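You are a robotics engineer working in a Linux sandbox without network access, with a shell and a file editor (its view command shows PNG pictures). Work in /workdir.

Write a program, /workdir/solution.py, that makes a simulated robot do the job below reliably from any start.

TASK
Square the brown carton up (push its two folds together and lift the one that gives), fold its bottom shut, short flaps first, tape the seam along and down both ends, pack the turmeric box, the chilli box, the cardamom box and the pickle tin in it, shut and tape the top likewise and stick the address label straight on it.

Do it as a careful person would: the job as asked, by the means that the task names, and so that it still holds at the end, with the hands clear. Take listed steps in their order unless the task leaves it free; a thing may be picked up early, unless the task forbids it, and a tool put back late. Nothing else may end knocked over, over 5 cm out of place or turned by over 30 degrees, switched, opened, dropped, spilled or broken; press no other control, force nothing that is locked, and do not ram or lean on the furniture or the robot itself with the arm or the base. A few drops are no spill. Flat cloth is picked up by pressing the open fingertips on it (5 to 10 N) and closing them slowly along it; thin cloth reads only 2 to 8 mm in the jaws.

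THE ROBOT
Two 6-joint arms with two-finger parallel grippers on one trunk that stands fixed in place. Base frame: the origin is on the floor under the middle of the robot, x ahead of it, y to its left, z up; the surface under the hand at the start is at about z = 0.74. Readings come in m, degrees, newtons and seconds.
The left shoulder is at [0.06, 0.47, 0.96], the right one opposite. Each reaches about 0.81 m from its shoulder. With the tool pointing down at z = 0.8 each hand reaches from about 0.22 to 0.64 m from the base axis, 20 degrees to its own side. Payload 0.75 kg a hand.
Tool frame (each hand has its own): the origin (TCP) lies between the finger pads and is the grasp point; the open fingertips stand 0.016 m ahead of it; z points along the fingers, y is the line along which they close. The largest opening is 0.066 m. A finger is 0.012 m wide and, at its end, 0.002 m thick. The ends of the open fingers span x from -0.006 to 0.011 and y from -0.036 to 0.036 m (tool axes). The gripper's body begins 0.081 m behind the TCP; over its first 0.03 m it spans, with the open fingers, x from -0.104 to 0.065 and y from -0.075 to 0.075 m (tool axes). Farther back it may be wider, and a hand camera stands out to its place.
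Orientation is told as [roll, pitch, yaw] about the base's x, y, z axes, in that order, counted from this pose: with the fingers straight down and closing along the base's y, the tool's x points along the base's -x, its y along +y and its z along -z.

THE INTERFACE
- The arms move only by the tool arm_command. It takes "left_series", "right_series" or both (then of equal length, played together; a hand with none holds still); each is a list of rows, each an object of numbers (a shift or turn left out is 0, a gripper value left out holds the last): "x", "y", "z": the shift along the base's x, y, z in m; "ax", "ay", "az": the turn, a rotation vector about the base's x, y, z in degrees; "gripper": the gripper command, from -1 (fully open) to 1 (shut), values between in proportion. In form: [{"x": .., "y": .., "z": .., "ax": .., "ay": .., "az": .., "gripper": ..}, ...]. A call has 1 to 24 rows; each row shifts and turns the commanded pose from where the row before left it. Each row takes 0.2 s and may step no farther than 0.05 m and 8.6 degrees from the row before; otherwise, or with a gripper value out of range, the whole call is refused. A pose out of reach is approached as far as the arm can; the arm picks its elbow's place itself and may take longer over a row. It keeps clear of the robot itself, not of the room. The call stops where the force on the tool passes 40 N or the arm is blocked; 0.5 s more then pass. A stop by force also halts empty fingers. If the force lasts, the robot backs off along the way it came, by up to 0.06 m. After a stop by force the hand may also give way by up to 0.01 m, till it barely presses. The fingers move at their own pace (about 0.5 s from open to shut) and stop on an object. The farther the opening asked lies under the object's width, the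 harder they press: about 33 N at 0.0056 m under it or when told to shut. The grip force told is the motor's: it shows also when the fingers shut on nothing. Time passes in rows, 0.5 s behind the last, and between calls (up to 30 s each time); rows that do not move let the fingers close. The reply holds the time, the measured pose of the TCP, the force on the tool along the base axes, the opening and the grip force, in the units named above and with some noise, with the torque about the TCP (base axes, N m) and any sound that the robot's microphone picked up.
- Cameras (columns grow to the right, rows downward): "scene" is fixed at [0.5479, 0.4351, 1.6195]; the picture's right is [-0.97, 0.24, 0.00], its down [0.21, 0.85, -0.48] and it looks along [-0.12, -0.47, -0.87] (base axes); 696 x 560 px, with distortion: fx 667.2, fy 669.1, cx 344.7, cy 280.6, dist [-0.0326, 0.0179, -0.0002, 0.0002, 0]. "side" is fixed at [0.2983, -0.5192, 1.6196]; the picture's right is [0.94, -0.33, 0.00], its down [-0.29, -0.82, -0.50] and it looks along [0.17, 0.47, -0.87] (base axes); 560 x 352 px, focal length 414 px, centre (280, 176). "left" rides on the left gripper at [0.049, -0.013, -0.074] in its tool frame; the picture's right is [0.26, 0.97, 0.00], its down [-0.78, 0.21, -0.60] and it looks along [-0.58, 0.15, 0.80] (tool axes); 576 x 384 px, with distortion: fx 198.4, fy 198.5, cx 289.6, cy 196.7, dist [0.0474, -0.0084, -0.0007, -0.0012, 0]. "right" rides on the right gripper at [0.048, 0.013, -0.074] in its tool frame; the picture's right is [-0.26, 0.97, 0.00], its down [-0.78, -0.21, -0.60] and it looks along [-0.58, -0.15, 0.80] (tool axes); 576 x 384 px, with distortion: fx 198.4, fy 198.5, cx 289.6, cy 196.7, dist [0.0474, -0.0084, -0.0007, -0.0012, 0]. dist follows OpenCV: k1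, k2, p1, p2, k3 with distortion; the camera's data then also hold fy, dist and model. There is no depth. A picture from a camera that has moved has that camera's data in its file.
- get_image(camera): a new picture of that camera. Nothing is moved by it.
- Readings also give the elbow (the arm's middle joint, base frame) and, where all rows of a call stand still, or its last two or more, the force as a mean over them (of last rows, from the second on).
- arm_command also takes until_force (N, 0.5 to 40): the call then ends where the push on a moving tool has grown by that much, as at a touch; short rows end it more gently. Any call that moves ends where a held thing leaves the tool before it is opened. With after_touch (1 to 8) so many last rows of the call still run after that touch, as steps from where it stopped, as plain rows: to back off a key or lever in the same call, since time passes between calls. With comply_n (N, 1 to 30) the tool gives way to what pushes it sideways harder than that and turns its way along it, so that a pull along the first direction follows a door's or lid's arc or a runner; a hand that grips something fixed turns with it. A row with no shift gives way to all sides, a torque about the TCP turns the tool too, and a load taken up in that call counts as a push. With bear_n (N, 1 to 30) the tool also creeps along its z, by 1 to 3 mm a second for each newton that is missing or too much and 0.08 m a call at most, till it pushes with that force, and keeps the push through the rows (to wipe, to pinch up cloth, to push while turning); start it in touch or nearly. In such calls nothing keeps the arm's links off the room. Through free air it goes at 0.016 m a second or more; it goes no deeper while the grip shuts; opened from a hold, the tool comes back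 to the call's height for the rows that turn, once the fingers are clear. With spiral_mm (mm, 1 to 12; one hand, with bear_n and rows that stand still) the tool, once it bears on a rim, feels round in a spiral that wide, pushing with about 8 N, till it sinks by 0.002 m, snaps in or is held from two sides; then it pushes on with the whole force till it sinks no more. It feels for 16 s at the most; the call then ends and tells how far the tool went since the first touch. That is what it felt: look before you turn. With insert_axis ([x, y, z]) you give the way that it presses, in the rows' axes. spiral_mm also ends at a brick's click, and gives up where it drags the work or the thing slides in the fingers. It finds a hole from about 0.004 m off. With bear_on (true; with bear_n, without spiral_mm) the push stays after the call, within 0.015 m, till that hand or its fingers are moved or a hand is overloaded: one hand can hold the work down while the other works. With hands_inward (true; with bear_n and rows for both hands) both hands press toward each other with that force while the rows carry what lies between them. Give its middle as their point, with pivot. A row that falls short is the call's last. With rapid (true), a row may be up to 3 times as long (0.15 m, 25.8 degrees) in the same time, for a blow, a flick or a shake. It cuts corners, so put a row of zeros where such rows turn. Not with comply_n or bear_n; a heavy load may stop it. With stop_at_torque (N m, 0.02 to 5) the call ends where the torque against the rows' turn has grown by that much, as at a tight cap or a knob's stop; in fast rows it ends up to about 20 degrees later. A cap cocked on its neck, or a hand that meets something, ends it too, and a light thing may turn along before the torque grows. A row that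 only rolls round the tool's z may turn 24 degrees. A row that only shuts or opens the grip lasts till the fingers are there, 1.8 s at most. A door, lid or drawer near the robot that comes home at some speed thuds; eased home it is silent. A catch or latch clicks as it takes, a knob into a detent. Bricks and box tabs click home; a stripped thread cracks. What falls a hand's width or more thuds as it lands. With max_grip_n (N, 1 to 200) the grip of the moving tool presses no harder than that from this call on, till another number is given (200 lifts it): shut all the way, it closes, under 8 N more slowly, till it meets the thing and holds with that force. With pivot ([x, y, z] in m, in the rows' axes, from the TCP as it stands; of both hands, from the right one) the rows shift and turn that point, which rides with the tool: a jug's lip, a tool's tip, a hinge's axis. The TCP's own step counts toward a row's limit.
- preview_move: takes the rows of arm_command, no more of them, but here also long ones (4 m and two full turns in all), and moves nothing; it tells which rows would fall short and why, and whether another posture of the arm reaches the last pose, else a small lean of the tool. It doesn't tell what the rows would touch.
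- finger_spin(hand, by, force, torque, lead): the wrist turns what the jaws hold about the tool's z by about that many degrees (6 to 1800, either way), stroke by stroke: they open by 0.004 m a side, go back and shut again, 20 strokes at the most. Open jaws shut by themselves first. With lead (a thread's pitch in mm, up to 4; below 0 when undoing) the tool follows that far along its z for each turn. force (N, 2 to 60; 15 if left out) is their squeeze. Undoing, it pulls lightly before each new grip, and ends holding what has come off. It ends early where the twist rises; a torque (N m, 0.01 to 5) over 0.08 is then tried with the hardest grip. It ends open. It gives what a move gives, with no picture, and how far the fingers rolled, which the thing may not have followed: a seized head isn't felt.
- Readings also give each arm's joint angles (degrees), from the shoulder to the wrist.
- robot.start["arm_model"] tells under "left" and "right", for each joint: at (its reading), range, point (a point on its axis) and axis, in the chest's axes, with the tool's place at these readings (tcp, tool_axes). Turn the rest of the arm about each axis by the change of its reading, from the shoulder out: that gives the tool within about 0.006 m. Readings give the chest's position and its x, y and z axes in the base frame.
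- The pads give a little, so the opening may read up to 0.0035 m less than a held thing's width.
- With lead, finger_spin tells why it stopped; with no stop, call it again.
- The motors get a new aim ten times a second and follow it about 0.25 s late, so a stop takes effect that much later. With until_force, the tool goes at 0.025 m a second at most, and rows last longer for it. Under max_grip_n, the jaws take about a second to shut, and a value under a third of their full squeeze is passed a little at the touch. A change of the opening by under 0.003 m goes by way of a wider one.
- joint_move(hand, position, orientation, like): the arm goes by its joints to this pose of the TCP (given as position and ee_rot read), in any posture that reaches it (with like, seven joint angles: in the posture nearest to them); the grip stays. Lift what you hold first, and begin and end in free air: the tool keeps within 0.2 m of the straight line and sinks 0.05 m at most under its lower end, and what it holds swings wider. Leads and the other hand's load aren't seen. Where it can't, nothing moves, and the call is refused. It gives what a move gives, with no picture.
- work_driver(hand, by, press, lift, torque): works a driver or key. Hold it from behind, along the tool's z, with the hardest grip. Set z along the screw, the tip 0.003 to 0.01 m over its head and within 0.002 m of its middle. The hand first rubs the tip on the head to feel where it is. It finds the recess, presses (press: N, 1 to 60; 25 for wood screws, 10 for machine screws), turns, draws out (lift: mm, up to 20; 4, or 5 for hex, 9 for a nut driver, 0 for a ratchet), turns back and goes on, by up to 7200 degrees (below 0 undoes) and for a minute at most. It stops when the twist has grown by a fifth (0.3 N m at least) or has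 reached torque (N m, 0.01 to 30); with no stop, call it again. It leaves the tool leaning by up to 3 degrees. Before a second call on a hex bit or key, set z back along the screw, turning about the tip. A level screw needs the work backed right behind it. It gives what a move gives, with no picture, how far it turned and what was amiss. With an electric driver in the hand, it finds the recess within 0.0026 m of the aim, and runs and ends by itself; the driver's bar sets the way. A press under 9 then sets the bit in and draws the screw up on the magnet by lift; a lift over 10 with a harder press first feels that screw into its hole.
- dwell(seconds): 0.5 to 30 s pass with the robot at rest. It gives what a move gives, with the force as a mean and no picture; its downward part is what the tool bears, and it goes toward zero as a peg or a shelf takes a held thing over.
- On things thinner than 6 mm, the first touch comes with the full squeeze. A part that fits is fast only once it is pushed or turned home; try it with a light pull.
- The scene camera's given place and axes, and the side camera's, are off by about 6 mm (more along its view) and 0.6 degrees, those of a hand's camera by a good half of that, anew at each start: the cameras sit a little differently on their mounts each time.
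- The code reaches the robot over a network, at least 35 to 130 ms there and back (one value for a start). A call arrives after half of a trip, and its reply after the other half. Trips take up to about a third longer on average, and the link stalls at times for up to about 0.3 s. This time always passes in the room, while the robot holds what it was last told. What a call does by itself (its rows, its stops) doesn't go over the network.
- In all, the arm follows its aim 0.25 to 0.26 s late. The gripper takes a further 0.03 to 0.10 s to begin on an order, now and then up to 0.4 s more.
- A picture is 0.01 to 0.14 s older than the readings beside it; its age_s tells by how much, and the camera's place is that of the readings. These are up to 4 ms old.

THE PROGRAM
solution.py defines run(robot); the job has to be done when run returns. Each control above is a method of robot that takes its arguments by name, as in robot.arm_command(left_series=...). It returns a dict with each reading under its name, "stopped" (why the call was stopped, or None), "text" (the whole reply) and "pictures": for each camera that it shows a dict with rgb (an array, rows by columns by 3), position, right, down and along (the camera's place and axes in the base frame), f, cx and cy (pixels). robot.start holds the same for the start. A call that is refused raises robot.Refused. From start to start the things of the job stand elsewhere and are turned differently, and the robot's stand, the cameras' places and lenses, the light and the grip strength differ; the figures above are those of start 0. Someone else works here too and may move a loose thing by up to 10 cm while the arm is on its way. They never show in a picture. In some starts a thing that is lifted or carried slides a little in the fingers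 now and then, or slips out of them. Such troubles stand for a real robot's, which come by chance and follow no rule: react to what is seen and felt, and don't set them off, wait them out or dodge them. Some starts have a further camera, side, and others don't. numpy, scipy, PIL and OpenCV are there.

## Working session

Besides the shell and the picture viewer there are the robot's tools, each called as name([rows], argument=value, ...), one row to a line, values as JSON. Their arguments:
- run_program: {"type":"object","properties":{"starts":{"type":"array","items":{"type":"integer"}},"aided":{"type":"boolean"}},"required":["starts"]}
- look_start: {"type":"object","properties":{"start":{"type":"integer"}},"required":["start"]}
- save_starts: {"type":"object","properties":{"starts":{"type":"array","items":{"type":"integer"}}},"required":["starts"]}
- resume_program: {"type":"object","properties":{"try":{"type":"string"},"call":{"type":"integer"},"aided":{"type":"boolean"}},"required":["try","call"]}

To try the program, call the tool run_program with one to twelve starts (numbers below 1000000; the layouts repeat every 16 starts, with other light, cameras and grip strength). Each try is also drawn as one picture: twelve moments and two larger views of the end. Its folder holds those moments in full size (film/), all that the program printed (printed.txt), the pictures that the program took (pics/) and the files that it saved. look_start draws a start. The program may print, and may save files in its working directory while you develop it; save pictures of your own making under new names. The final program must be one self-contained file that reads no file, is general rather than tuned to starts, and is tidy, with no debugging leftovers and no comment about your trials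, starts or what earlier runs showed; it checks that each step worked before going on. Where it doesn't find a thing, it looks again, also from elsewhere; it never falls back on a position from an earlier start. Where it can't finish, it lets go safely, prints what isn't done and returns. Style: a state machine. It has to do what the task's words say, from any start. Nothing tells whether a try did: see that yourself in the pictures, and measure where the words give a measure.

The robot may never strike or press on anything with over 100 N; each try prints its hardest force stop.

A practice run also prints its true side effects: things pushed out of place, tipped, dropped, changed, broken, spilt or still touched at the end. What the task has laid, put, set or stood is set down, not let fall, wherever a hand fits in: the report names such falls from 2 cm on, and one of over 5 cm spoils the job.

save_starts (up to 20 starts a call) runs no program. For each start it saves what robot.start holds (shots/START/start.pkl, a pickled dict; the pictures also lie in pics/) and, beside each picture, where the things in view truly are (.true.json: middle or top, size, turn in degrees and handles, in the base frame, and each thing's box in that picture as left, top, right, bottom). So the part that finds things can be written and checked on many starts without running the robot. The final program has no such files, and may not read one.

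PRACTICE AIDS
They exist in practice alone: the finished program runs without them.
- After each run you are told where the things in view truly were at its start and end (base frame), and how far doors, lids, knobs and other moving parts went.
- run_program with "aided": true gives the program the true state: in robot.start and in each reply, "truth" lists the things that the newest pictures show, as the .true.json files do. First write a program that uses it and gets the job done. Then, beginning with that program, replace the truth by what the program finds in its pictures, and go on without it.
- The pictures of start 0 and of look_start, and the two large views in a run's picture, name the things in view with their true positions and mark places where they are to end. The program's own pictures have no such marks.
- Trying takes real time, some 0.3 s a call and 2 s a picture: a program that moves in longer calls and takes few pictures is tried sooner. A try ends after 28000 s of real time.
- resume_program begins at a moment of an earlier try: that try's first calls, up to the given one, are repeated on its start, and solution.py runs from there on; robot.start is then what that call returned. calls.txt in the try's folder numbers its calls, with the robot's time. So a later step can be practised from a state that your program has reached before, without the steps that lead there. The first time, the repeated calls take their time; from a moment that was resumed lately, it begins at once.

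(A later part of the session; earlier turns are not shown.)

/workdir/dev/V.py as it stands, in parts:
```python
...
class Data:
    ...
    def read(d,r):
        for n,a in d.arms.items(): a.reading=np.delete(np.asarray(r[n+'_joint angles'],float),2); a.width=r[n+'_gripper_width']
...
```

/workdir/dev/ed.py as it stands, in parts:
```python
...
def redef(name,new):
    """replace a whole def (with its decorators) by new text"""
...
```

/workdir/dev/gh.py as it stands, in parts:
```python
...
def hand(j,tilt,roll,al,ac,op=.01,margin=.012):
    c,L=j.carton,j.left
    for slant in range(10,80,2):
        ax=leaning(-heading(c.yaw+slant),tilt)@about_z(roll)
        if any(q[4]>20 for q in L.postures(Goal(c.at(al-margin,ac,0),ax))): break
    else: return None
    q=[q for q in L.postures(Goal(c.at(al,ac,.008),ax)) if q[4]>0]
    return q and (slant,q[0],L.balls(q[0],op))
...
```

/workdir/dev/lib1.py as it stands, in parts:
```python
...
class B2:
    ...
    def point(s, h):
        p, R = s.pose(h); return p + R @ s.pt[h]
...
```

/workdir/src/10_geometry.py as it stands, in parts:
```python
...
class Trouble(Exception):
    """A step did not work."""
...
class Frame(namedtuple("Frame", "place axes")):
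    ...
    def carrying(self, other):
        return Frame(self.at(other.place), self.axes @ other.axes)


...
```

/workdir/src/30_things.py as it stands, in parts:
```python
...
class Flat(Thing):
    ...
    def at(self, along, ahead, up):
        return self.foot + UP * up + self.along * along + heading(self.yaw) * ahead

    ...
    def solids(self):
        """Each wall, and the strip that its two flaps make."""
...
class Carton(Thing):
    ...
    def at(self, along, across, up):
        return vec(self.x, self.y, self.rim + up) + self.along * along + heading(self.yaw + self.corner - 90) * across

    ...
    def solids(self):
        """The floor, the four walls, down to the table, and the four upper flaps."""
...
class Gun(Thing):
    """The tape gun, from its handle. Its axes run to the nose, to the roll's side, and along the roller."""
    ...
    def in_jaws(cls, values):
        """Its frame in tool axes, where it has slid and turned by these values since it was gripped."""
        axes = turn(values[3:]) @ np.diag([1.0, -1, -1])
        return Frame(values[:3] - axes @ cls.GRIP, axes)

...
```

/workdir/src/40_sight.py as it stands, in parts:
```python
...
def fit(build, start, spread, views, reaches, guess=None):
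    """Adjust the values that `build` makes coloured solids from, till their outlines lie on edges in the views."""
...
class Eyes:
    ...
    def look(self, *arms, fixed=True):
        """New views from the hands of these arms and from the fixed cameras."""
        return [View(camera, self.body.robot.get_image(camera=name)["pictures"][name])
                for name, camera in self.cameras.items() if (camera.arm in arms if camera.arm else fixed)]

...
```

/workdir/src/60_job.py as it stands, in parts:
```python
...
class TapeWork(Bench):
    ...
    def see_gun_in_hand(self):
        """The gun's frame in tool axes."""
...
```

```bash
cd /workdir && cat dev/b.sh dev/dry.sh; ls dev; cat dev/shim.py; cat dev/x24*
```

```text
#!/bin/bash
# b.sh 'python tail' [run_dir:call ...] : builds solution.py = src + shim + tail (+ embedded checkpoints)
cd /workdir; X=$1; shift; cat src/*.py dev/shim.py > solution.py; if [ -f "$X" ]; then cat $X; else echo "$X"; fi >> solution.py
python3 - "$@" >> solution.py <<'P'
import sys,base64
print('RESUME =',[base64.b64encode(open('/workdir/runs/%s/ck_%s.pkl'%tuple(a.split(':')),'rb').read()).decode() for a in sys.argv[1:]])
P
python3 -m py_compile solution.py
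#!/bin/bash
cd /workdir; export OMP_NUM_THREADS=1 OPENBLAS_NUM_THREADS=1; printf '%s\n' "$@" | xargs -P2 -I{} sh -c 'python3 dev/dry2.py {} 2>&1 | uniq | head -${H:-4} | sed "s/^/{}: /" | cut -c1-330'
J.py
S.py
V.py
b.sh
c1.py
c2.py
c3.py
c4.py
c5.py
cal.pkl
cam.py
cm.py
d1.py
dl.sh
dry.py
dry.sh
dry2.py
e1.py
e10.py
e11.py
e12.py
e13.py
e14.py
e15.py
e16.py
e2.py
e3.py
e4.py
e5.py
e6.py
e7.py
e8.py
e9.py
ed.py
f1.py
f2.py
f3.py
f4.py
f5.py
f6.py
face.py
gg.py
gh.py
gs.py
k1.py
k2.py
k3.py
k4.py
k5.py
k6.py
k7.py
l1.py
l2.py
last.sh
layouts.pkl
lg.sh
lib0.py
lib1.py
mk.sh
mock.py
mont.py
pnp.pkl
pv.sh
shim.py
t.py
t2.py
tail.py
tl.py
top16.py
tr.py
tt.py
v1.py
x1.py
x2.py
x20.py
x21.py
x22.py
x23.py
x24.py
x3.py
x4.py
x5.py
x6.py

# ======================= DEV ONLY
import pickle, base64, json, time, traceback, sys, functools
np.set_printoptions(precision=4, suppress=True, linewidth=170)
LOG = open('log.txt', 'w'); CALL0 = 0; JOB = None; STOP = lambda job, name, n: False
def log(*a): print(*a, file=LOG); LOG.flush()
def mm(v): return '(' + ' '.join('%d' % round(x * 1000) for x in v) + ')'
def ii(v): return '[' + ' '.join('%d' % round(x) for x in v) + ']'
class Rec:
    def __init__(s, r): s._r = r; s.start = r.start; s.Refused = r.Refused; s.n = 0; s.truth = {}; s.last = r.start
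    def __getattr__(s, n):
        def f(**k):
            t0 = s.last.get('t', 0); o = getattr(s._r, n)(**k); s.n += 1
            if 'left_position' in o: s.last = o
            rows = len(k.get('left_series') or k.get('right_series') or [])
            if o.get('stopped') or (rows and o['t'] - t0 < .2 * rows): log('  !!', n, s.n + CALL0, o.get('t'), str(o.get('stopped'))[:150], '|', '' if o.get('stopped') else o['text'][-350:].replace('\n', ' '))
            if o.get('heard'): log('  heard', s.n + CALL0, str(o['heard'])[:200])
            for t in o.get('truth') or []: s.truth[t['name']] = t
            if n == 'get_image' and 'DRY' not in globals():
                with open('shots.pkl', 'ab') as fh: pickle.dump(dict(call=s.n + CALL0, camera=k['camera'], pic={a: (cv2.imencode('.png', b)[1] if a == 'rgb' else b) for a, b in o['pictures'][k['camera']].items()}, truth=o.get('truth'), read={a: b for a, b in s.last.items() if 'joint' in a or 'width' in a or a == 't'}), fh)
            return o
        return f
def call(): return JOB.body.robot.n + CALL0
def brief(t):
    return '%s %s yaw %.1f' % (type(t).__name__, mm(t.foot[:2]), t.yaw) + (' corner %.1f flaps %s' % (t.corner, ii(t.flaps)) if isinstance(t, Carton) else ' corner %.1f' % t.corner if isinstance(t, Tube) else '')
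def true_text(name):
    th = JOB.body.robot.truth; s = ''
    if name == 'carton':
        for n in sorted(th):
            if 'now' in th[n] and 'carton' in n and ('wall' not in n or 'left' in n) and abs(th[n]['now']) > 2: s += ' %s=%d' % (''.join(w[0] for w in n.split()[2:]), th[n]['now'])
    t = th.get({'carton': 'brown carton', 'gun': 'red tape gun', 'feeder': 'address label'}.get(name, name))
    JOB.body.robot.truth = {}
    return (' | true %s y%s t%s' % (mm(t['centre']), t.get('yaw'), t.get('tilt')) if t else '') + s
def patch(cls, name):
    def deco(f):
        old = getattr(cls, name)
        @functools.wraps(old)
        def new(self, *a, **k): return f(lambda: old(self, *a, **k), self, *a, **k)
        setattr(cls, name, new)
    return deco
def caller():
    return next((f'{f.name}:{f.lineno}' for f in traceback.extract_stack()[::-1] if f.name not in ('caller', 'new', '_', '<lambda>', 'move', 'move_one', 'move_both', 'reach', 'reach_one', 'reach_both', '<dictcomp>', 'see', 'approach', '<listcomp>')), '')
@patch(Body, 'move')
def _(do, b, left=None, right=None, **k):
    who = caller()
    try: return do()
    finally:
        if not who.startswith('correct'):
            log('   m', call(), who, *['| %s %s e%s F%s w%.1f q5=%d T%.2f' % (a.name[0], mm(a.now.place), mm(a.now.place - a.goal.place), ii(b.robot.last[a.name + '_ft_force']), a.width * 1000, a.reading[4], vec(*b.robot.last[a.name + '_torque']) @ a.chain(a.reading)[3][:, 2]) for a, p in zip(b.arms, (left, right)) if p is not None])
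@patch(Body, 'approach')
def _(do, b, arm, *a, **k):
    t = b.time; r = do(); log('   a', call(), caller(), arm.name[0], mm(arm.now.place), 'e' + mm(arm.now.place - arm.goal.place), ii(arm.reading), '%.1fs' % (b.time - t)); return r
@patch(Eyes, 'search')
def _(do, e, thing, *a, **k):
    t = time.process_time(); seen, f = do(); e.last = 'sup %.2f n %d doubt %s cpu %.1f' % (f.support, f.count, mm(f.doubt[:2] * 10), time.process_time() - t); e.seen = seen
    if JOB and not JOB.things: log('  found', getattr(seen, 'name', ''), brief(seen), e.last)
    return seen, f
@patch(Bench, 'update')
def _(do, j, name, views):
    r = do(); log('  see', call(), name, 'NOT SURE' if r is None else 'moved %.1f' % (r * 1000), brief(j.eyes.seen), j.eyes.last, true_text(name)); return r
for _n in ('see_gun_in_hand', 'see_label', 'tape_gaps', 'squaring_site', 'take_label'):
    @patch(Job, _n)
    def _(do, j, *a, _n=_n, **k):
        t = time.process_time(); r = do()
        log('  ' + _n, call(), {'see_gun_in_hand': lambda: (mm(r.at(Gun.ROLLER)), ii(rotvec(r.axes @ np.diag([1, -1, -1])))), 'squaring_site': lambda: (brief(r[0]), [g.name for g in r[1]])}.get(_n, lambda: r)(), 'cpu %.1f' % (time.process_time() - t)); return r
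class _U(pickle.Unpickler):
    def find_class(s, m, n): return globals()[n] if n in globals() and not m.startswith(('numpy', 'builtins', 'collections', 'scipy')) else super().find_class(m, n)
class Halt(Exception): pass
SEEN = Counter()
for _n in [n for n in vars(Job) if callable(getattr(Job, n)) and n[0] != '_' and n not in ('park', 'let_go', 'see_gun_in_hand', 'see_label', 'tape_gaps', 'squaring_site', 'take_label')]:
    @patch(Job, _n)
    def _(do, j, _n=_n):
        global FIRST
        if FIRST: name, FIRST = FIRST, None; return getattr(j, name)
        r = j.body.robot; SEEN[_n] += 1; log('==', _n, 'call', call(), 't', j.body.time, 'cpu %.0f' % time.process_time())
        c = call(); j.body.robot = None; pickle.dump((c, j, {k: v for k, v in r.last.items() if k not in ('pictures', 'truth')}, _n), open('ck_%d.pkl' % c, 'wb')); j.body.robot = r
        if STOP(j, _n, SEEN[_n]): raise Halt
        try: return do()
        except Exception as e: log('  XX', repr(e), [f'{f.name}:{f.lineno}' for f in traceback.extract_tb(e.__traceback__) if f.name not in ('new', '_', '<lambda>')]); raise
        finally:
            if _n == 'find_things': log('  table', mm(j.table), [a.offset.round(1) for a in j.arms], *['\n    %s %s' % (n, brief(t)) for n, t in j.things.items()])
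FIRST = None; _run, _Job = run, Job
def run(robot):
    global CALL0, JOB, FIRST
    import io, types
    m = types.ModuleType(__name__); m.__dict__.update(globals()); sys.modules.setdefault(__name__, m); sys.modules[__name__].__dict__.update(globals())
    robot = Rec(robot)
    if 'left_position' not in robot.start: robot.start = robot.last = robot.dwell(seconds=.5)
    if robot.start['t'] > 1:
        q = lambda d: vec(*d['left_joint angles'], *d['right_joint angles'], d['t'] / 10)
        CALL0, JOB, _, FIRST = min((_U(io.BytesIO(base64.b64decode(v))).load() for v in RESUME), key=lambda a: norm(q(a[2]) - q(robot.start)))
        JOB.body.robot = robot; JOB.body.take(robot.start)
        for a in JOB.arms: a.__dict__ = dict(Arm(a.name).__dict__, **a.__dict__)
        robot.start = dict(robot.start, pictures={}); JOB.__dict__ = dict(Job(robot).__dict__, **JOB.__dict__)
    else: JOB = Job(robot)
    Job.__new__ = lambda *a: JOB; Job.__init__ = lambda *a: None
    try: _run(robot)
    except Halt: print('halted')
    log('== END call', call(), 't', JOB.body.time)
@patch(Arm, 'first_possible')
def _(do, a, paths, boxes=()):
    r = do()
    if boxes: log('  way', [p is r for p in paths].index(True))
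    return r
@patch(View, 'tint_step')
def _(do, v, p, o):
    r = do()
    if np.isfinite(r).any() and 'DRY' not in globals(): log('    tint', v.camera.name, ii(o * 10), ' '.join('-' if x != x else '%d' % (x * 100) for x in r))
    return r
# true carton and gun pose after each move of the taping
@patch(Body,'move')
def _(do,b,*a,**k):
    try: return do()
    finally:
        if 'draw_tape' in [f.name for f in traceback.extract_stack()] and not caller().startswith(('correct','hold')):
            b.robot.truth={}; j=JOB
            try: jaws=j.see_gun_in_hand()
            except Trouble: jaws=None
            T=b.robot.truth; c=j.carton
            if jaws: log('     ROLLER',mm((j.right.hand.at(jaws.at(Gun.ROLLER))-c.at(0,0,0))@np.column_stack([c.along,c.across,UP])))
            log('     TRUE',*['%s %s %s %s'%(''.join(w[0] for w in n.split()),mm(t['centre']),t.get('yaw'),t.get('tilt')) for n,t in T.items() if n in ('brown carton','red tape gun')])
STOP = lambda j,n,k: n in ('check_tape','recover')
```

```bash
cd /workdir && diff <(sed -n '/def hold_beside_seam/,/def draw_tape/p' bak/src_060/60_job.py) <(sed -n '/def hold_beside_seam/,/def draw_tape/p' src/60_job.py); sed -n 250,272p src/60_job.py; cat dev/gh.py; cat dev/mock.py
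```

```text
4c4
<         on = Goal(c.at(0.075, 0.064, 0.011))
---
>         on = Goal(c.at(0.092, 0.068, 0.011))
6,7c6,8
<             [Goal(c.at(0.08, 0, 0.03)), Goal(c.at(0.1, 0.068, 0.035), leaning(-heading(c.yaw + slant), 63), 0.01),
<              on.shifted(UP * 0.009), on.pushing(-UP * 15), Goal(c.at(0.06, 0.064, 0))] for slant in range(48, 75, 4))
---
>             [Goal(c.at(0.08, 0, 0.03)),
>              Goal(c.at(0.117, 0.072, 0.035), leaning(-heading(c.yaw + slant), 63) @ about_z(-40), 0.01),
>              on.shifted(UP * 0.009), on.pushing(-UP * 15), Goal(c.at(0.077, 0.068, 0))] for slant in range(46, 75, 2))
        flat = self.carton
        self.move_both([self.at_folds(corner, 0.018) for corner in np.linspace(start, 139, 9)], step=0.01)
        self.move_both([self.at_folds(corner, 0.006) for corner in (120, 105, 90, 80)], step=0.012)
        self.things["carton"] = Tube(flat.x, flat.y, flat.yaw, flat.table, 72)
        self.body.move([self.left.by(flat.along * 0.02 + UP * up) for up in (0, 0.05)],
                       [self.right.by(-flat.along * 0.02 + UP * up) for up in (0.008, 0.05)], step=0.012)
        self.see("carton")

    @staticmethod
    def at_end(arm, middle, along, tilt, roll, gap=0.0, slant=0, opening=0.06):
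        """A hand that presses both fingertips on its end of the carton, or stands off from it by a gap."""
        inwards = arm.sign * along
        axes = about_z(-arm.sign * slant) @ leaning(inwards, tilt) @ about_z(arm.sign * roll)
        return Goal(middle - inwards * (Carton.LENGTH / 2 + 0.002 + gap), axes, opening, NONE if gap else inwards * 4.5)

    def carry_carton(self, plan, new):
        """Follow a plan that closes in on the carton, carries it till it stands as `new` does, and lets it go."""
        pairs = self.reach_both(plan)
        self.move_both(pairs[1:3], step=0.006)
        self.move_both(pairs[3:-2], step=0.012)
        self.things["carton"] = new
        self.move_both(pairs[-2:], step=0.006)
        self.body.move(*(arm.first_possible([[arm.back(0.03)], [arm.goal]]) for arm in self.arms))
import sys; sys.argv=sys.argv[:1]
exec(open('/workdir/dev/J.py').read())
def ratio(al,ac):
    a,c=al/.117,ac/.087; P=np.array([(.117,-.087),(-.117,.087),(.117,.087),(-.117,-.087)])
    N=np.array([(1-c)/2,(1-a)/2,(a+c)/2,0]) if a+c>1 else np.array([1+a-c,1-a+c,1+a+c,1-a-c])/4
    return N@np.linalg.norm(P-(al,ac),axis=1)/ac
def gunway(j,SL,way=None):
    c,R=j.carton,j.right; jaws=Gun.in_jaws(np.zeros(6)); R.point=jaws.at(Gun.ROLLER); roller=partial(j.roller,jaws)
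    way=[roller(a,.018,7) for a in (.05,.1)]+(way(roller) if way else j.roll_down(roller,*SL,6)); S=[]
    for a,b in zip(way,way[1:]):
        s=[]
        for p in np.linspace(0,1,4):
            G=between(a,b,p); f=Frame(G.place-G.axes@R.point,G.axes).carrying(jaws)
            s+=[x for _,x in Gun(0,0,0,0).solids(f)[1:]]+[Box(f.at((.11,.01,-.028)),f.axes,vec(.05,.04,.002)),Box(f.at((.2,-.02,-.028)),f.axes,vec(.045,.022,.002))]
        S.append(s)
    return S
def hand(j,tilt,roll,al,ac,op=.01,margin=.012):
    c,L=j.carton,j.left
    for slant in range(10,80,2):
        ax=leaning(-heading(c.yaw+slant),tilt)@about_z(roll)
        if any(q[4]>20 for q in L.postures(Goal(c.at(al-margin,ac,0),ax))): break
    else: return None
    q=[q for q in L.postures(Goal(c.at(al,ac,.008),ax)) if q[4]>0]
    return q and (slant,q[0],L.balls(q[0],op))
def dry(n,k):
    l=[l for l in open(f'/tmp/dry/{n}/log.txt') if l.startswith('== tape')][k]
    return _U(open(f'/tmp/dry/{n}/ck_{l.split()[3]}.pkl','rb')).load()[1]
def _survey(j):
    j.tour(j.TOUR); j.things, j.table, off = _U(open('/workdir/dev/layouts.pkl','rb')).load()[ST % 16]
    if ST >= 16: rng = np.random.default_rng(ST); off = [rng.normal(size=6) * a.OFFSET_SPREAD * .9 for a in j.arms]
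    for a, o in zip(j.arms, off): a.offset = o; j.body.start_afresh(a)
Bench.survey = _survey
def _search(e, thing, views, area, others=()):
    e.last = ''; e.seen = replace(thing); return e.seen, Fit(thing.values, np.zeros(3), 1, 100)
Eyes.search = _search
fit = lambda build, start, *a, **k: Fit(np.array(start, float) + (vec(0,0,0,0,2,0) if len(start) == 6 else 0), np.zeros(3), 1, 100)
View.tint_step = lambda v, p, o: np.ones(len(p))
Arm.strain = lambda a, q: np.zeros(6)
_play = Body.play
def _play2(b, rows, **k):
    gap = 1
    for row in rows[::2]:
        m, t = [a.balls(row[a][0] if a in row else a.aim, a.width) for a in b.arms]; gap = min(gap, (np.linalg.norm(m[:, None, :3] - t[:, :3], axis=2) - m[:, 3:] - t[:, 3]).min())
    if gap < .025: log('  near', caller().split(':')[0], int(gap * 1000))
    return _play(b, rows, **k)
Body.play = _play2
_caller = caller
def caller(): return next((f'{f.name}:{f.lineno}' for f in traceback.extract_stack()[::-1] if f.name not in ('_play2', 'caller', 'new', '_', '<lambda>', 'move', 'move_one', 'move_both', 'reach', 'reach_one', 'reach_both', '<dictcomp>', 'see', 'approach', '<listcomp>')), '')
def _play2(b, rows, **k):
    gap = 1
    for row in rows[::2]:
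        qs = [row[a][0] if a in row else a.aim for a in b.arms]; R = b.right; load = R.load
        if type(R.held) is Gun: R.load = load[[0, 1, 3]]
        m, t = [a.balls(q, a.width) for a, q in zip(b.arms, qs)]; R.load = load; gap = min(gap, (np.linalg.norm(m[:, None, :3] - t[:, :3], axis=2) - m[:, 3:] - t[:, 3]).min())
        if type(R.held) is Gun: gap = min(gap, clearance(m, [R.held.solids(Frame(*R.chain(qs[1])[2:]).carrying(Gun.in_jaws(np.zeros(6))))[2][1]]))
    if gap < .025: log('  near', caller().split(':')[0], int(gap * 1000))
    return _play(b, rows, **k)
Body.play = _play2
```

```bash
cd /workdir && ls runs | grep -E "^06[5-7]"; for d in runs/067*; do echo $d; grep -E "ROLLER|see_gun|draw_tape|heard" $d/log.txt | cut -c1-110 | head -48; done 2>/dev/null | head -110; grep -n "def look" -A22 src/40_sight.py
```

```text
065_start23
066_start20
067_start26
runs/067_start26
  see_gun_in_hand 596 ('(191 32 -17)', '[0 4 0]') cpu 0.1
   a 598 draw_tape:1886 r (504 -335 799) e(0 0 0) [-18 43 117 -37 -76 74] 3.8s
  heard 603 rip, rip
   m 603 draw_tape:1889 | r (490 -304 873) e(-1 2 2) F[6 -2 -12] w22.0 q5=-73 T-0.22
  see_gun_in_hand 607 ('(186 24 -34)', '[-1 8 -2]') cpu 0.1
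     ROLLER (-132 -18 24)
   m 608 draw_tape:1896 | r (484 -290 877) e(3 -4 3) F[4 0 -1] w21.9 q5=-45 T0.19
  see_gun_in_hand 612 ('(189 26 -33)', '[-1 8 -2]') cpu 0.1
     ROLLER (-118 -16 38)
   m 615 draw_tape:1898 | r (477 -283 856) e(-3 0 -3) F[3 -1 8] w21.9 q5=-50 T-0.06
  see_gun_in_hand 619 ('(189 26 -32)', '[-2 8 -2]') cpu 0.1
     ROLLER (-108 -18 17)
  heard 620 snap
   m 620 draw_tape:1902 | r (442 -202 856) e(-2 2 0) F[-1 -5 10] w21.9 q5=-53 T-0.01
  see_gun_in_hand 624 ('(188 27 -37)', '[-1 9 -1]') cpu 0.2
     ROLLER (-18 -21 17)
   m 628 draw_tape:1904 | r (395 -98 851) e(-2 0 -4) F[0 -4 7] w21.3 q5=-58 T0.25
  see_gun_in_hand 632 ('(181 29 -59)', '[-1 16 -1]') cpu 0.1
     ROLLER (99 -44 19)
   m 633 draw_tape:1906 | r (381 -58 830) e(5 -5 0) F[-2 -11 0] w21.3 q5=-56 T0.37
  see_gun_in_hand 637 ('(179 34 -56)', '[-1 15 1]') cpu 0.1
     ROLLER (152 -37 -6)
   m 639 draw_tape:1908 | l (459 -73 853) e(-1 2 1) F[-1 0 20] w9.1 q5=55 T-0.06 | r (390 -76 832) e(8 -10 2) 
  see_gun_in_hand 643 ('(178 37 -60)', '[-1 16 2]') cpu 0.1
     ROLLER (136 -41 -6)
   m 644 draw_tape:1910 | r (390 -77 800) e(8 -11 1) F[-5 -4 1] w21.4 q5=-59 T0.52
  see_gun_in_hand 648 ('(178 37 -61)', '[-1 16 2]') cpu 0.1
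     ROLLER (135 -42 -38)
   m 650 draw_tape:1911 | r (355 -3 905) e(-2 9 4) F[0 0 -10] w21.4 q5=-58 T0.20
  see_gun_in_hand 654 ('(180 37 -57)', '[-1 16 2]') cpu 0.1
     ROLLER (212 -39 71)
   m 655 draw_tape:1913 | l (475 10 900) e(-4 -3 2) F[11 -8 -3] w10.6 q5=62 T-0.09
  see_gun_in_hand 659 ('(180 37 -57)', '[-1 16 2]') cpu 0.1
     ROLLER (212 -39 72)
212:    def look(self, *arms, fixed=True):
213-        """New views from the hands of these arms and from the fixed cameras."""
214-        return [View(camera, self.body.robot.get_image(camera=name)["pictures"][name])
215-                for name, camera in self.cameras.items() if (camera.arm in arms if camera.arm else fixed)]
216-
217-    def balance(self, views, points):
218-        for camera in self.cameras.values():
219-            camera.balance(views, points)
220-
221-    def grid(self, area, height):
222-        x, y = np.meshgrid(*[np.arange(low, high, self.CELL) for low, high in area])
223-        return np.dstack([x, y, np.full(x.shape, height)])
224-
225-    @staticmethod
226-    def overlay(views, points, kind):
227-        """What the views agree on at a grid of points: a colour, and edges as numbers of twice their slope's angle."""
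228-        colour, edges, plain, held = 0, 0, 0.3, 0.5
229-        for view in views:
230-            colours, inside = view.colours(view.project(points)), view.shows(points)
231-            weight = inside * (1 if kind in ("tin", "paper") else 1 - view.likeness("dark", colours))
232-            down, across = np.gradient(np.log(colours + 20), axis=(0, 1))
233-            edge = np.sum((across + 1j * down) ** 2, axis=2)
234-            colour, plain = colour + weight * view.likeness(kind, colours), plain + weight
```

```bash
cd /workdir && grep -n -B14 -A10 "XX" runs/064_start25/log.txt | grep -v tint | cut -c1-220 | head -70; echo; grep -n -B12 -A8 "XX" runs/064_start26/log.txt | grep -v tint | cut -c1-220 | head -50
```

```text
233-   m 403 lift_good:1337 | l (398 99 748) e(-1 1 -1) F[-3 4 4] w43.8 q5=56 T-0.01
234-   m 404 lift_good:1343 | l (401 96 816) e(2 -2 2) F[0 1 -5] w43.8 q5=65 T0.05
235-   a 407 put_down:1348 l (426 17 801) e(2 -3 2) [51 57 43 3 79 -76] 3.1s
236-   m 408 put_down:1349 | l (423 18 750) e(-1 -1 2) F[1 -1 3] w43.8 q5=71 T-0.07
237-   m 409 put_down:1352 | l (421 21 745) e(-2 1 -3) F[-5 6 2] w66.2 q5=71 T0.05
238-   m 410 put_down:1353 | l (425 17 814) e(2 -2 0) F[1 -1 -4] w66.2 q5=80 T-0.10
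239-== pack call 410 t 630.5 cpu 48
240-   a 413 lift_good:1330 r (420 14 817) e(1 0 -2) [53 53 50 0 70 -3] 5.3s
241-  see 416 cardamom box moved 0.3 Good (422 18) yaw 413.3 sup 0.73 n 88 doubt (5 6) cpu 0.2  | true (417 13 755) y-127.0 t0
242-   m 417 lift_good:1334 | r (423 17 785) e(0 -2 1) F[-6 -9 2] w65.9 q5=66 T0.12
243-   m 418 lift_good:1336 | r (422 16 748) e(-1 -3 -1) F[2 2 2] w65.9 q5=62 T-0.10
244-   m 419 lift_good:1337 | r (421 15 747) e(-2 -4 -3) F[-4 -5 4] w44.3 q5=62 T0.00
245-  !! arm_command 420 647.0 stopped in row 4 (right hand): the held thing left the tool; the commanded pose is now the measured one | 
246-   m 420 lift_good:1343 | r (425 18 815) e(0 0 0) F[6 10 0] w0.0 q5=70 T0.00
247:  XX Trouble('a move was stopped') ['pack:2145', 'lift_good:1343', 'move_one:430', 'move:426']
248-== recover call 420 t 647.0 cpu 48
249-   m 422 let_go:2186 | l (324 446 1154) e(0 -1 0) F[4 -2 4] w66.2 q5=80 T-0.10
250-   m 423 let_go:2186 | r (424 18 815) e(0 0 0) F[4 5 0] w20.1 q5=70 T-0.01
251-   m 424 retreat:434 | r (414 5 868) e(-2 -3 -15) F[-1 0 -4] w20.1 q5=78 T0.08
252-== pack call 444 t 670.8 cpu 69
253-   a 446 lift_good:1330 r (414 10 816) e(1 0 -2) [53 51 54 1 68 -10] 25.8s
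254-  see 449 cardamom box moved 2.6 Good (417 15) yaw 417.4 sup 0.72 n 93 doubt (4 6) cpu 0.3  | true (413 10 755) y-123.0 t0
255-   m 450 lift_good:1334 | r (419 13 785) e(2 -2 1) F[-9 -12 2] w65.4 q5=65 T-0.03
256-   m 452 lift_good:1336 | r (417 16 750) e(-1 0 1) F[2 1 3] w65.4 q5=61 T0.04
257-   m 453 lift_good:1337 | r (416 16 749) e(-1 1 0) F[-5 -8 4] w44.3 q5=61 T0.06

30-== square_up call 59 t 95.2 cpu 14
31-   a 62 open_flat:1529 l (356 -38 784) e(-1 -3 2) [59 47 71 6 45 -30] 6.1s
32-   a 64 open_flat:1529 r (435 -469 783) e(1 1 1) [-12 27 110 27 55 -128] 4.6s
33-  see 68 carton moved 1.1 Flat (411 -285) yaw 10.0 sup 0.70 n 396 doubt (3 5) cpu 0.9  | true (390 -167 742) y-80.0 t0
34-   m 69 open_flat:1530 | l (362 -45 745) e(3 1 1) F[-6 11 4] w49.9 q5=42 T0.03 | r (432 -470 744) e(-2 0 -2) F[2 0 4] w50.1 q5=48 T-0.02
35-   m 70 open_flat:1531 | r (431 -454 750) e(4 -22 3) F[8 -10 -4] w50.1 q5=46 T-0.34
36-   m 71 open_flat:1533 | l (362 -54 761) e(1 0 3) F[0 -2 3] w49.9 q5=22 T-0.03 | r (424 -417 798) e(0 -4 2) F[7 -1 -4] w50.1 q5=49 T-0.06
37-   m 72 open_flat:1535 | l (362 -55 761) e(1 1 2) F[1 -3 4] w49.9 q5=25 T-0.09 | r (425 -411 819) e(2 -4 3) F[-1 1 -4] w50.1 q5=56 T0.04
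38-   m 74 bend_square:1553 | l (365 -53 944) e(6 -5 4) F[0 -1 -4] w49.9 q5=24 T0.05 | r (393 -218 913) e(5 -8 -3) F[-6 -4 -1] w50.1 q5=60 T-0.13
39-   m 75 bend_square:1554 | l (364 -46 750) e(5 1 2) F[-4 6 5] w49.9 q5=24 T-0.05 | r (408 -324 909) e(0 -4 1) F[8 4 0] w50.1 q5=63 T0.04
40-   m 76 bend_square:1556 | l (358 -28 802) e(3 -1 5) F[3 -6 -7] w49.9 q5=24 T0.06 | r (415 -344 959) e(4 -3 1) F[0 1 -5] w50.1 q5=73 T-0.09
41-  see 80 carton NOT SURE Tube (439 -446) yaw 9.4 corner 76.4 sup 0.30 n 139 doubt (9 7) cpu 1.0  | true (390 -165 742) y-81.0 t0
42:  XX Trouble('the carton is not in sight') ['square_up:2060', 'bend_square:1558', 'see:1270']
43-== recover call 80 t 133.6 cpu 16
44-   m 82 let_go:2186 | r (416 -344 962) e(4 -4 4) F[3 1 -3] w65.8 q5=73 T-0.13
45-   m 83 retreat:434 | r (417 -355 1029) e(4 -3 2) F[0 0 -5] w65.8 q5=86 T-0.06
46-   m 84 let_go:2186 | l (358 -28 803) e(2 0 6) F[2 -4 -5] w66.1 q5=24 T0.08
47-   m 85 retreat:434 | l (349 24 849) e(3 -3 9) F[4 -5 -6] w66.1 q5=26 T0.04
48-== judge_opening call 107 t 165.4 cpu 32
49-== make_room call 107 t 165.4 cpu 32
50-  squaring_site 107 ('Flat (411 -284) yaw 9.5', []) cpu 0.0
--
342-   m 613 draw_tape:1906 | r (381 -59 829) e(5 -5 -2) F[-2 -12 -1] w21.7 q5=-56 T0.32
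343-   m 615 draw_tape:1908 | l (460 -74 854) e(0 1 2) F[1 -2 18] w9.3 q5=55 T-0.03 | r (390 -78 830) e(9 -12 0) F[-1 17 -10] w22.0 q5=-58 T0.57
344-   m 616 draw_tape:1910 | r (390 -78 801) e(9 -13 2) F[-6 -5 1] w21.9 q5=-59 T0.49
345-   m 618 draw_tape:1911 | r (355 -4 906) e(-2 8 5) F[0 0 -10] w21.8 q5=-58 T0.18
346-   m 619 draw_tape:1913 | l (476 9 902) e(-3 -4 4) F[11 -8 -4] w10.4 q5=62 T-0.11
347-   m 627 put_gun_back:1784 | r (456 -607 771) e(-3 2 -3) F[0 0 1] w21.8 q5=49 T0.02
348-   m 628 put_gun_back:1787 | r (455 -607 761) e(-4 2 -2) F[-1 1 6] w21.8 q5=47 T0.01
349-   m 629 put_gun_back:1788 | r (453 -607 758) e(-5 2 -5) F[0 1 4] w49.6 q5=47 T0.05
350-   m 630 put_gun_back:1789 | r (457 -607 833) e(-2 1 -1) F[0 0 -5] w49.6 q5=58 T0.03
351-== check_tape call 630 t 938.4 cpu 76
352-   a 633 tape_gaps:1921 l (375 -49 892) e(2 -1 1) [59 35 72 2 44 -13] 5.7s
353-   a 637 tape_gaps:1921 r (501 -332 891) e(-1 -1 -1) [5 30 81 29 80 -115] 10.8s
354:  XX Trouble('the tape does not hold the flaps') ['check_tape:2115', 'tape_gaps:1925']
355-== recover call 641 t 954.9 cpu 84
356-   m 643 let_go:2186 | r (500 -331 891) e(-1 -1 0) F[6 2 -2] w65.7 q5=79 T0.06
357-   m 644 retreat:434 | r (517 -361 955) e(2 -1 3) F[-3 0 -4] w65.7 q5=92 T-0.09
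358-   m 645 let_go:2186 | l (377 -47 894) e(3 1 3) F[4 -4 -1] w65.6 q5=43 T-0.07
359-   m 646 retreat:434 | l (362 -17 955) e(2 2 2) F[5 -11 -1] w65.6 q5=49 T0.01
360-== place_carton call 667 t 991.2 cpu 95
361-   a 672 carry_carton:1569 l (369 -54 812) e(0 3 1) [64 41 104 16 -31 -15] 17.1s
362-   a 675 carry_carton:1569 r (548 -308 811) e(-1 -2 0) [5 59 48 35 96 -125] 5.7s
--
398-   m 744 draw_tape:1906 | r (372 -56 832) e(4 -5 2) F[-2 -11 -1] w21.6 q5=-56 T0.36
399-   m 747 draw_tape:1908 | l (458 -66 854) e(5 4 2) F[9 -8 19] w9.0 q5=58 T0.02 | r (382 -70 830) e(8 -7 0) F[-1 15 -11] w22.4 q5=-57 T0.59
400-   m 748 draw_tape:1910 | r (382 -73 797) e(7 -10 -2) F[-5 -5 1] w22.2 q5=-58 T0.59
401-   m 750 draw_tape:1911 | r (345 0 903) e(-4 10 1) F[1 0 -9] w21.7 q5=-58 T0.20
402-   m 751 draw_tape:1913 | l (478 17 897) e(3 0 0) F[12 -8 -4] w10.5 q5=65 T-0.09
403-   m 759 put_gun_back:1784 | r (457 -606 773) e(-2 3 0) F[1 0 3] w21.7 q5=49 T-0.04
```

```bash
cd /workdir && cat > /tmp/p1.py <<'E'
exec(open('/workdir/dev/ed.py').read())
redef('see_gun_in_hand','''    def see_gun_in_hand(self):
        """See how the gun sits in the jaws, and make its roller the hand's working point."""
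        arm = self.right
        found = fit(lambda values: arm.held.solids(arm.hand.carrying(Gun.in_jaws(values))), self.gun_slip,
                    (0.006, 0.001, 0.004, 1, 6, 1), self.eyes.look(*self.arms), (0.02, 0.015, 0.01, 0.005, 0.003))
        if found.support < 0.25 or arm.width < 0.015:
            raise Trouble("the tape gun does not sit in the jaws")
        self.gun_slip = found.values
        arm.point = Gun.in_jaws(found.values).at(Gun.ROLLER)
''')
E
grep -n "^def fit" -A32 src/40_sight.py; cat dev/ed.py; cat dev/dry2.py | head -60
```

```text
178:def fit(build, start, spread, views, reaches, guess=None):
179-    """Adjust the values that `build` makes coloured solids from, till their outlines lie on edges in the views."""
180-    start, spread = np.asarray(start, float), np.asarray(spread, float)
181-    moved = np.zeros(len(start)) if guess is None else (guess - start) / spread
182-    for reach in reaches:
183-        solids = build(start + moved * spread)
184-        marks = [view.find_edges(solids, reach) for view in views]
185-
186-        def misfit(change):
187-            changed = build(start + (moved + change) * spread)
188-            return np.concatenate([view.misfit(changed, m) for view, m in zip(views, marks)])
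189-        errors, change = misfit(0), np.zeros(len(start))
190-        slopes = np.column_stack([(misfit(d) - errors) / 0.01 for d in np.eye(len(start)) * 0.01])
191-        for tolerance in np.geomspace(reach / 0.0015, max(1.5, reach / 0.008), 6):
192-            weights = 0.15 / (1 + ((errors + slopes @ change) / tolerance) ** 2) ** 2
193-            normal = (slopes.T * weights) @ slopes + np.eye(len(start))
194-            change = -np.linalg.solve(normal, (slopes.T * weights) @ errors + moved)
195-        moved += change
196-    count = int(np.sum(np.abs(errors + slopes @ change) < 2.5))
197-    return Fit(start + moved * spread, np.sqrt(np.diag(np.linalg.inv(normal))) * spread,
198-               count / (sum(m.tried for m in marks) + 5), count)
199-
200-
201-
202-class Eyes:
203-    """The cameras, and finding things with them."""
204-    CELL = 0.004  # of the maps that are searched
205-
206-    def __init__(self, body):
207-        self.body = body
208-        arms = {arm.name: arm for arm in body.arms}
209-        self.cameras = {name: Camera(name, arms.get(name))
210-                        for name in sorted({"scene", *arms, *body.robot.start["pictures"]})}
import glob
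def sub(a,b):
    hits=[(f,open(f).read()) for f in glob.glob('/workdir/src/*.py')]; hits=[(f,s) for f,s in hits if a in s]
    assert len(hits)==1 and hits[0][1].count(a)==1,(a,[(f,s.count(a)) for f,s in hits]); f,s=hits[0]; open(f,'w').write(s.replace(a,b))
def redef(name,new):
    """replace a whole def (with its decorators) by new text"""
    import ast
    found=[]
    for f in glob.glob('/workdir/src/*.py'):
        s=open(f).read()
        for top in ast.parse(s).body:
            for n,full in [(top,getattr(top,'name',''))]+[(m,top.name+'.'+getattr(m,'name','')) for m in (top.body if isinstance(top,ast.ClassDef) else [])]:
                if full==name or full.endswith('.'+name): found.append((f,s,n))
    assert len(found)==1,(name,len(found)); f,s,n=found[0]; L=s.split('\n'); a=min([n.lineno]+[d.lineno for d in n.decorator_list])-1
    new=new.strip('\n'); L[a:n.end_lineno+(0 if new else 1)]=new.split('\n') if new else []; open(f,'w').write('\n'.join(L))
"""dry run of solution.py on a kinematic fake: dry2.py START [START...] or run:call"""
import sys,os,pickle,numpy as np,json,glob,types,traceback,time
arg=sys.argv[1]; D='/tmp/dry/'+arg.replace(':','_'); os.makedirs(D,exist_ok=True); os.chdir(D)
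M=types.ModuleType('solution'); sys.modules['solution']=M; M.DRY=True; exec(compile(open('/workdir/solution.py').read(),'/workdir/solution.py','exec'),M.__dict__)
ST=int(arg.split(':')[0].split('start')[-1])
class Fake:
    class Refused(Exception): pass
    def __init__(s):
        s.start=pickle.load(open('/workdir/shots/%d/start.pkl'%(ST%32),'rb'))
        if ':' in arg:
            r,c=arg.split(':'); s.start.update(M._U(open(f'/workdir/runs/{r}/ck_{c}.pkl','rb')).load()[2])
        s.L=dict(s.start); s.A={h:M.Arm(h) for h in ('left','right')}; s.q={h:np.delete(s.start[h+'_joint angles'],2) for h in s.A}
        for a in s.A.values(): a.point=np.zeros(3); a.LOW=a.LOW-4; a.HIGH=a.HIGH+4
        s.c={h:s.A[h].pose(s.q[h]) for h in s.A}
    def arm_command(s,**k):
        names=[f.name for f in traceback.extract_stack()]
        for h,a in s.A.items():
            for r in k.get(h+'_series',[]):
                s.c[h]=M.Goal(s.c[h].place+[r.get(x,0) for x in 'xyz'],M.turn([r.get('a'+x,0) for x in 'xyz'])@s.c[h].axes)
                P=a.postures(s.c[h])
                if not P: M.log('  !! fake: out of reach',h,M.ii(s.q[h]))
                c=min(P or [s.q[h]],key=lambda q:abs(q-s.q[h]).sum()); s.q[h]=np.clip(s.q[h],c-a.FRICTION,c+a.FRICTION)
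                if 'gripper' in r:
                    w=round((1-r['gripper'])*.033,4)
                    if w==0:
                        f=sys._getframe()
                        while f and f.f_code.co_name!='lift_good': f=f.f_back
                        w=f.f_locals['good'].size[1] if f else .0217 if 'take_gun' in names or 'pick_up_fallen_gun' in names else .0024 if 'crease_long_flap' in names else .0065 if 'fold_short_flaps' in names else 0
                    s.L[h+'_gripper_width']=w
            s.L[h+'_joint angles']=list(np.insert(s.q[h],2,0))
        s.L['t']=round(s.L['t']+.2*len(k.get('left_series') or k.get('right_series'))+.8,1); s.L['stopped']=None; s.L['heard']='rip' if 'draw_tape' in names else ''
        return dict(s.L)
    def joint_move(s,hand,like,**k):
        s.q[hand]=np.delete(like,2); s.c[hand]=s.A[hand].pose(s.q[hand]); s.L[hand+'_joint angles']=like; s.L['t']+=2; return dict(s.L)
    def dwell(s,**k): return dict(s.L)
    def get_image(s,**k): s.pics=getattr(s,'pics',0)+1; return {'pictures':s.start.get('pictures')}
exec(open('/workdir/dev/mock.py').read(),M.__dict__); M.ST=ST
F=Fake(); M.run(F); print(arg,'dry ok, t',F.L['t'],'pics',F.pics,'cpu %.0f'%time.process_time(), dict(M.SEEN))
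```

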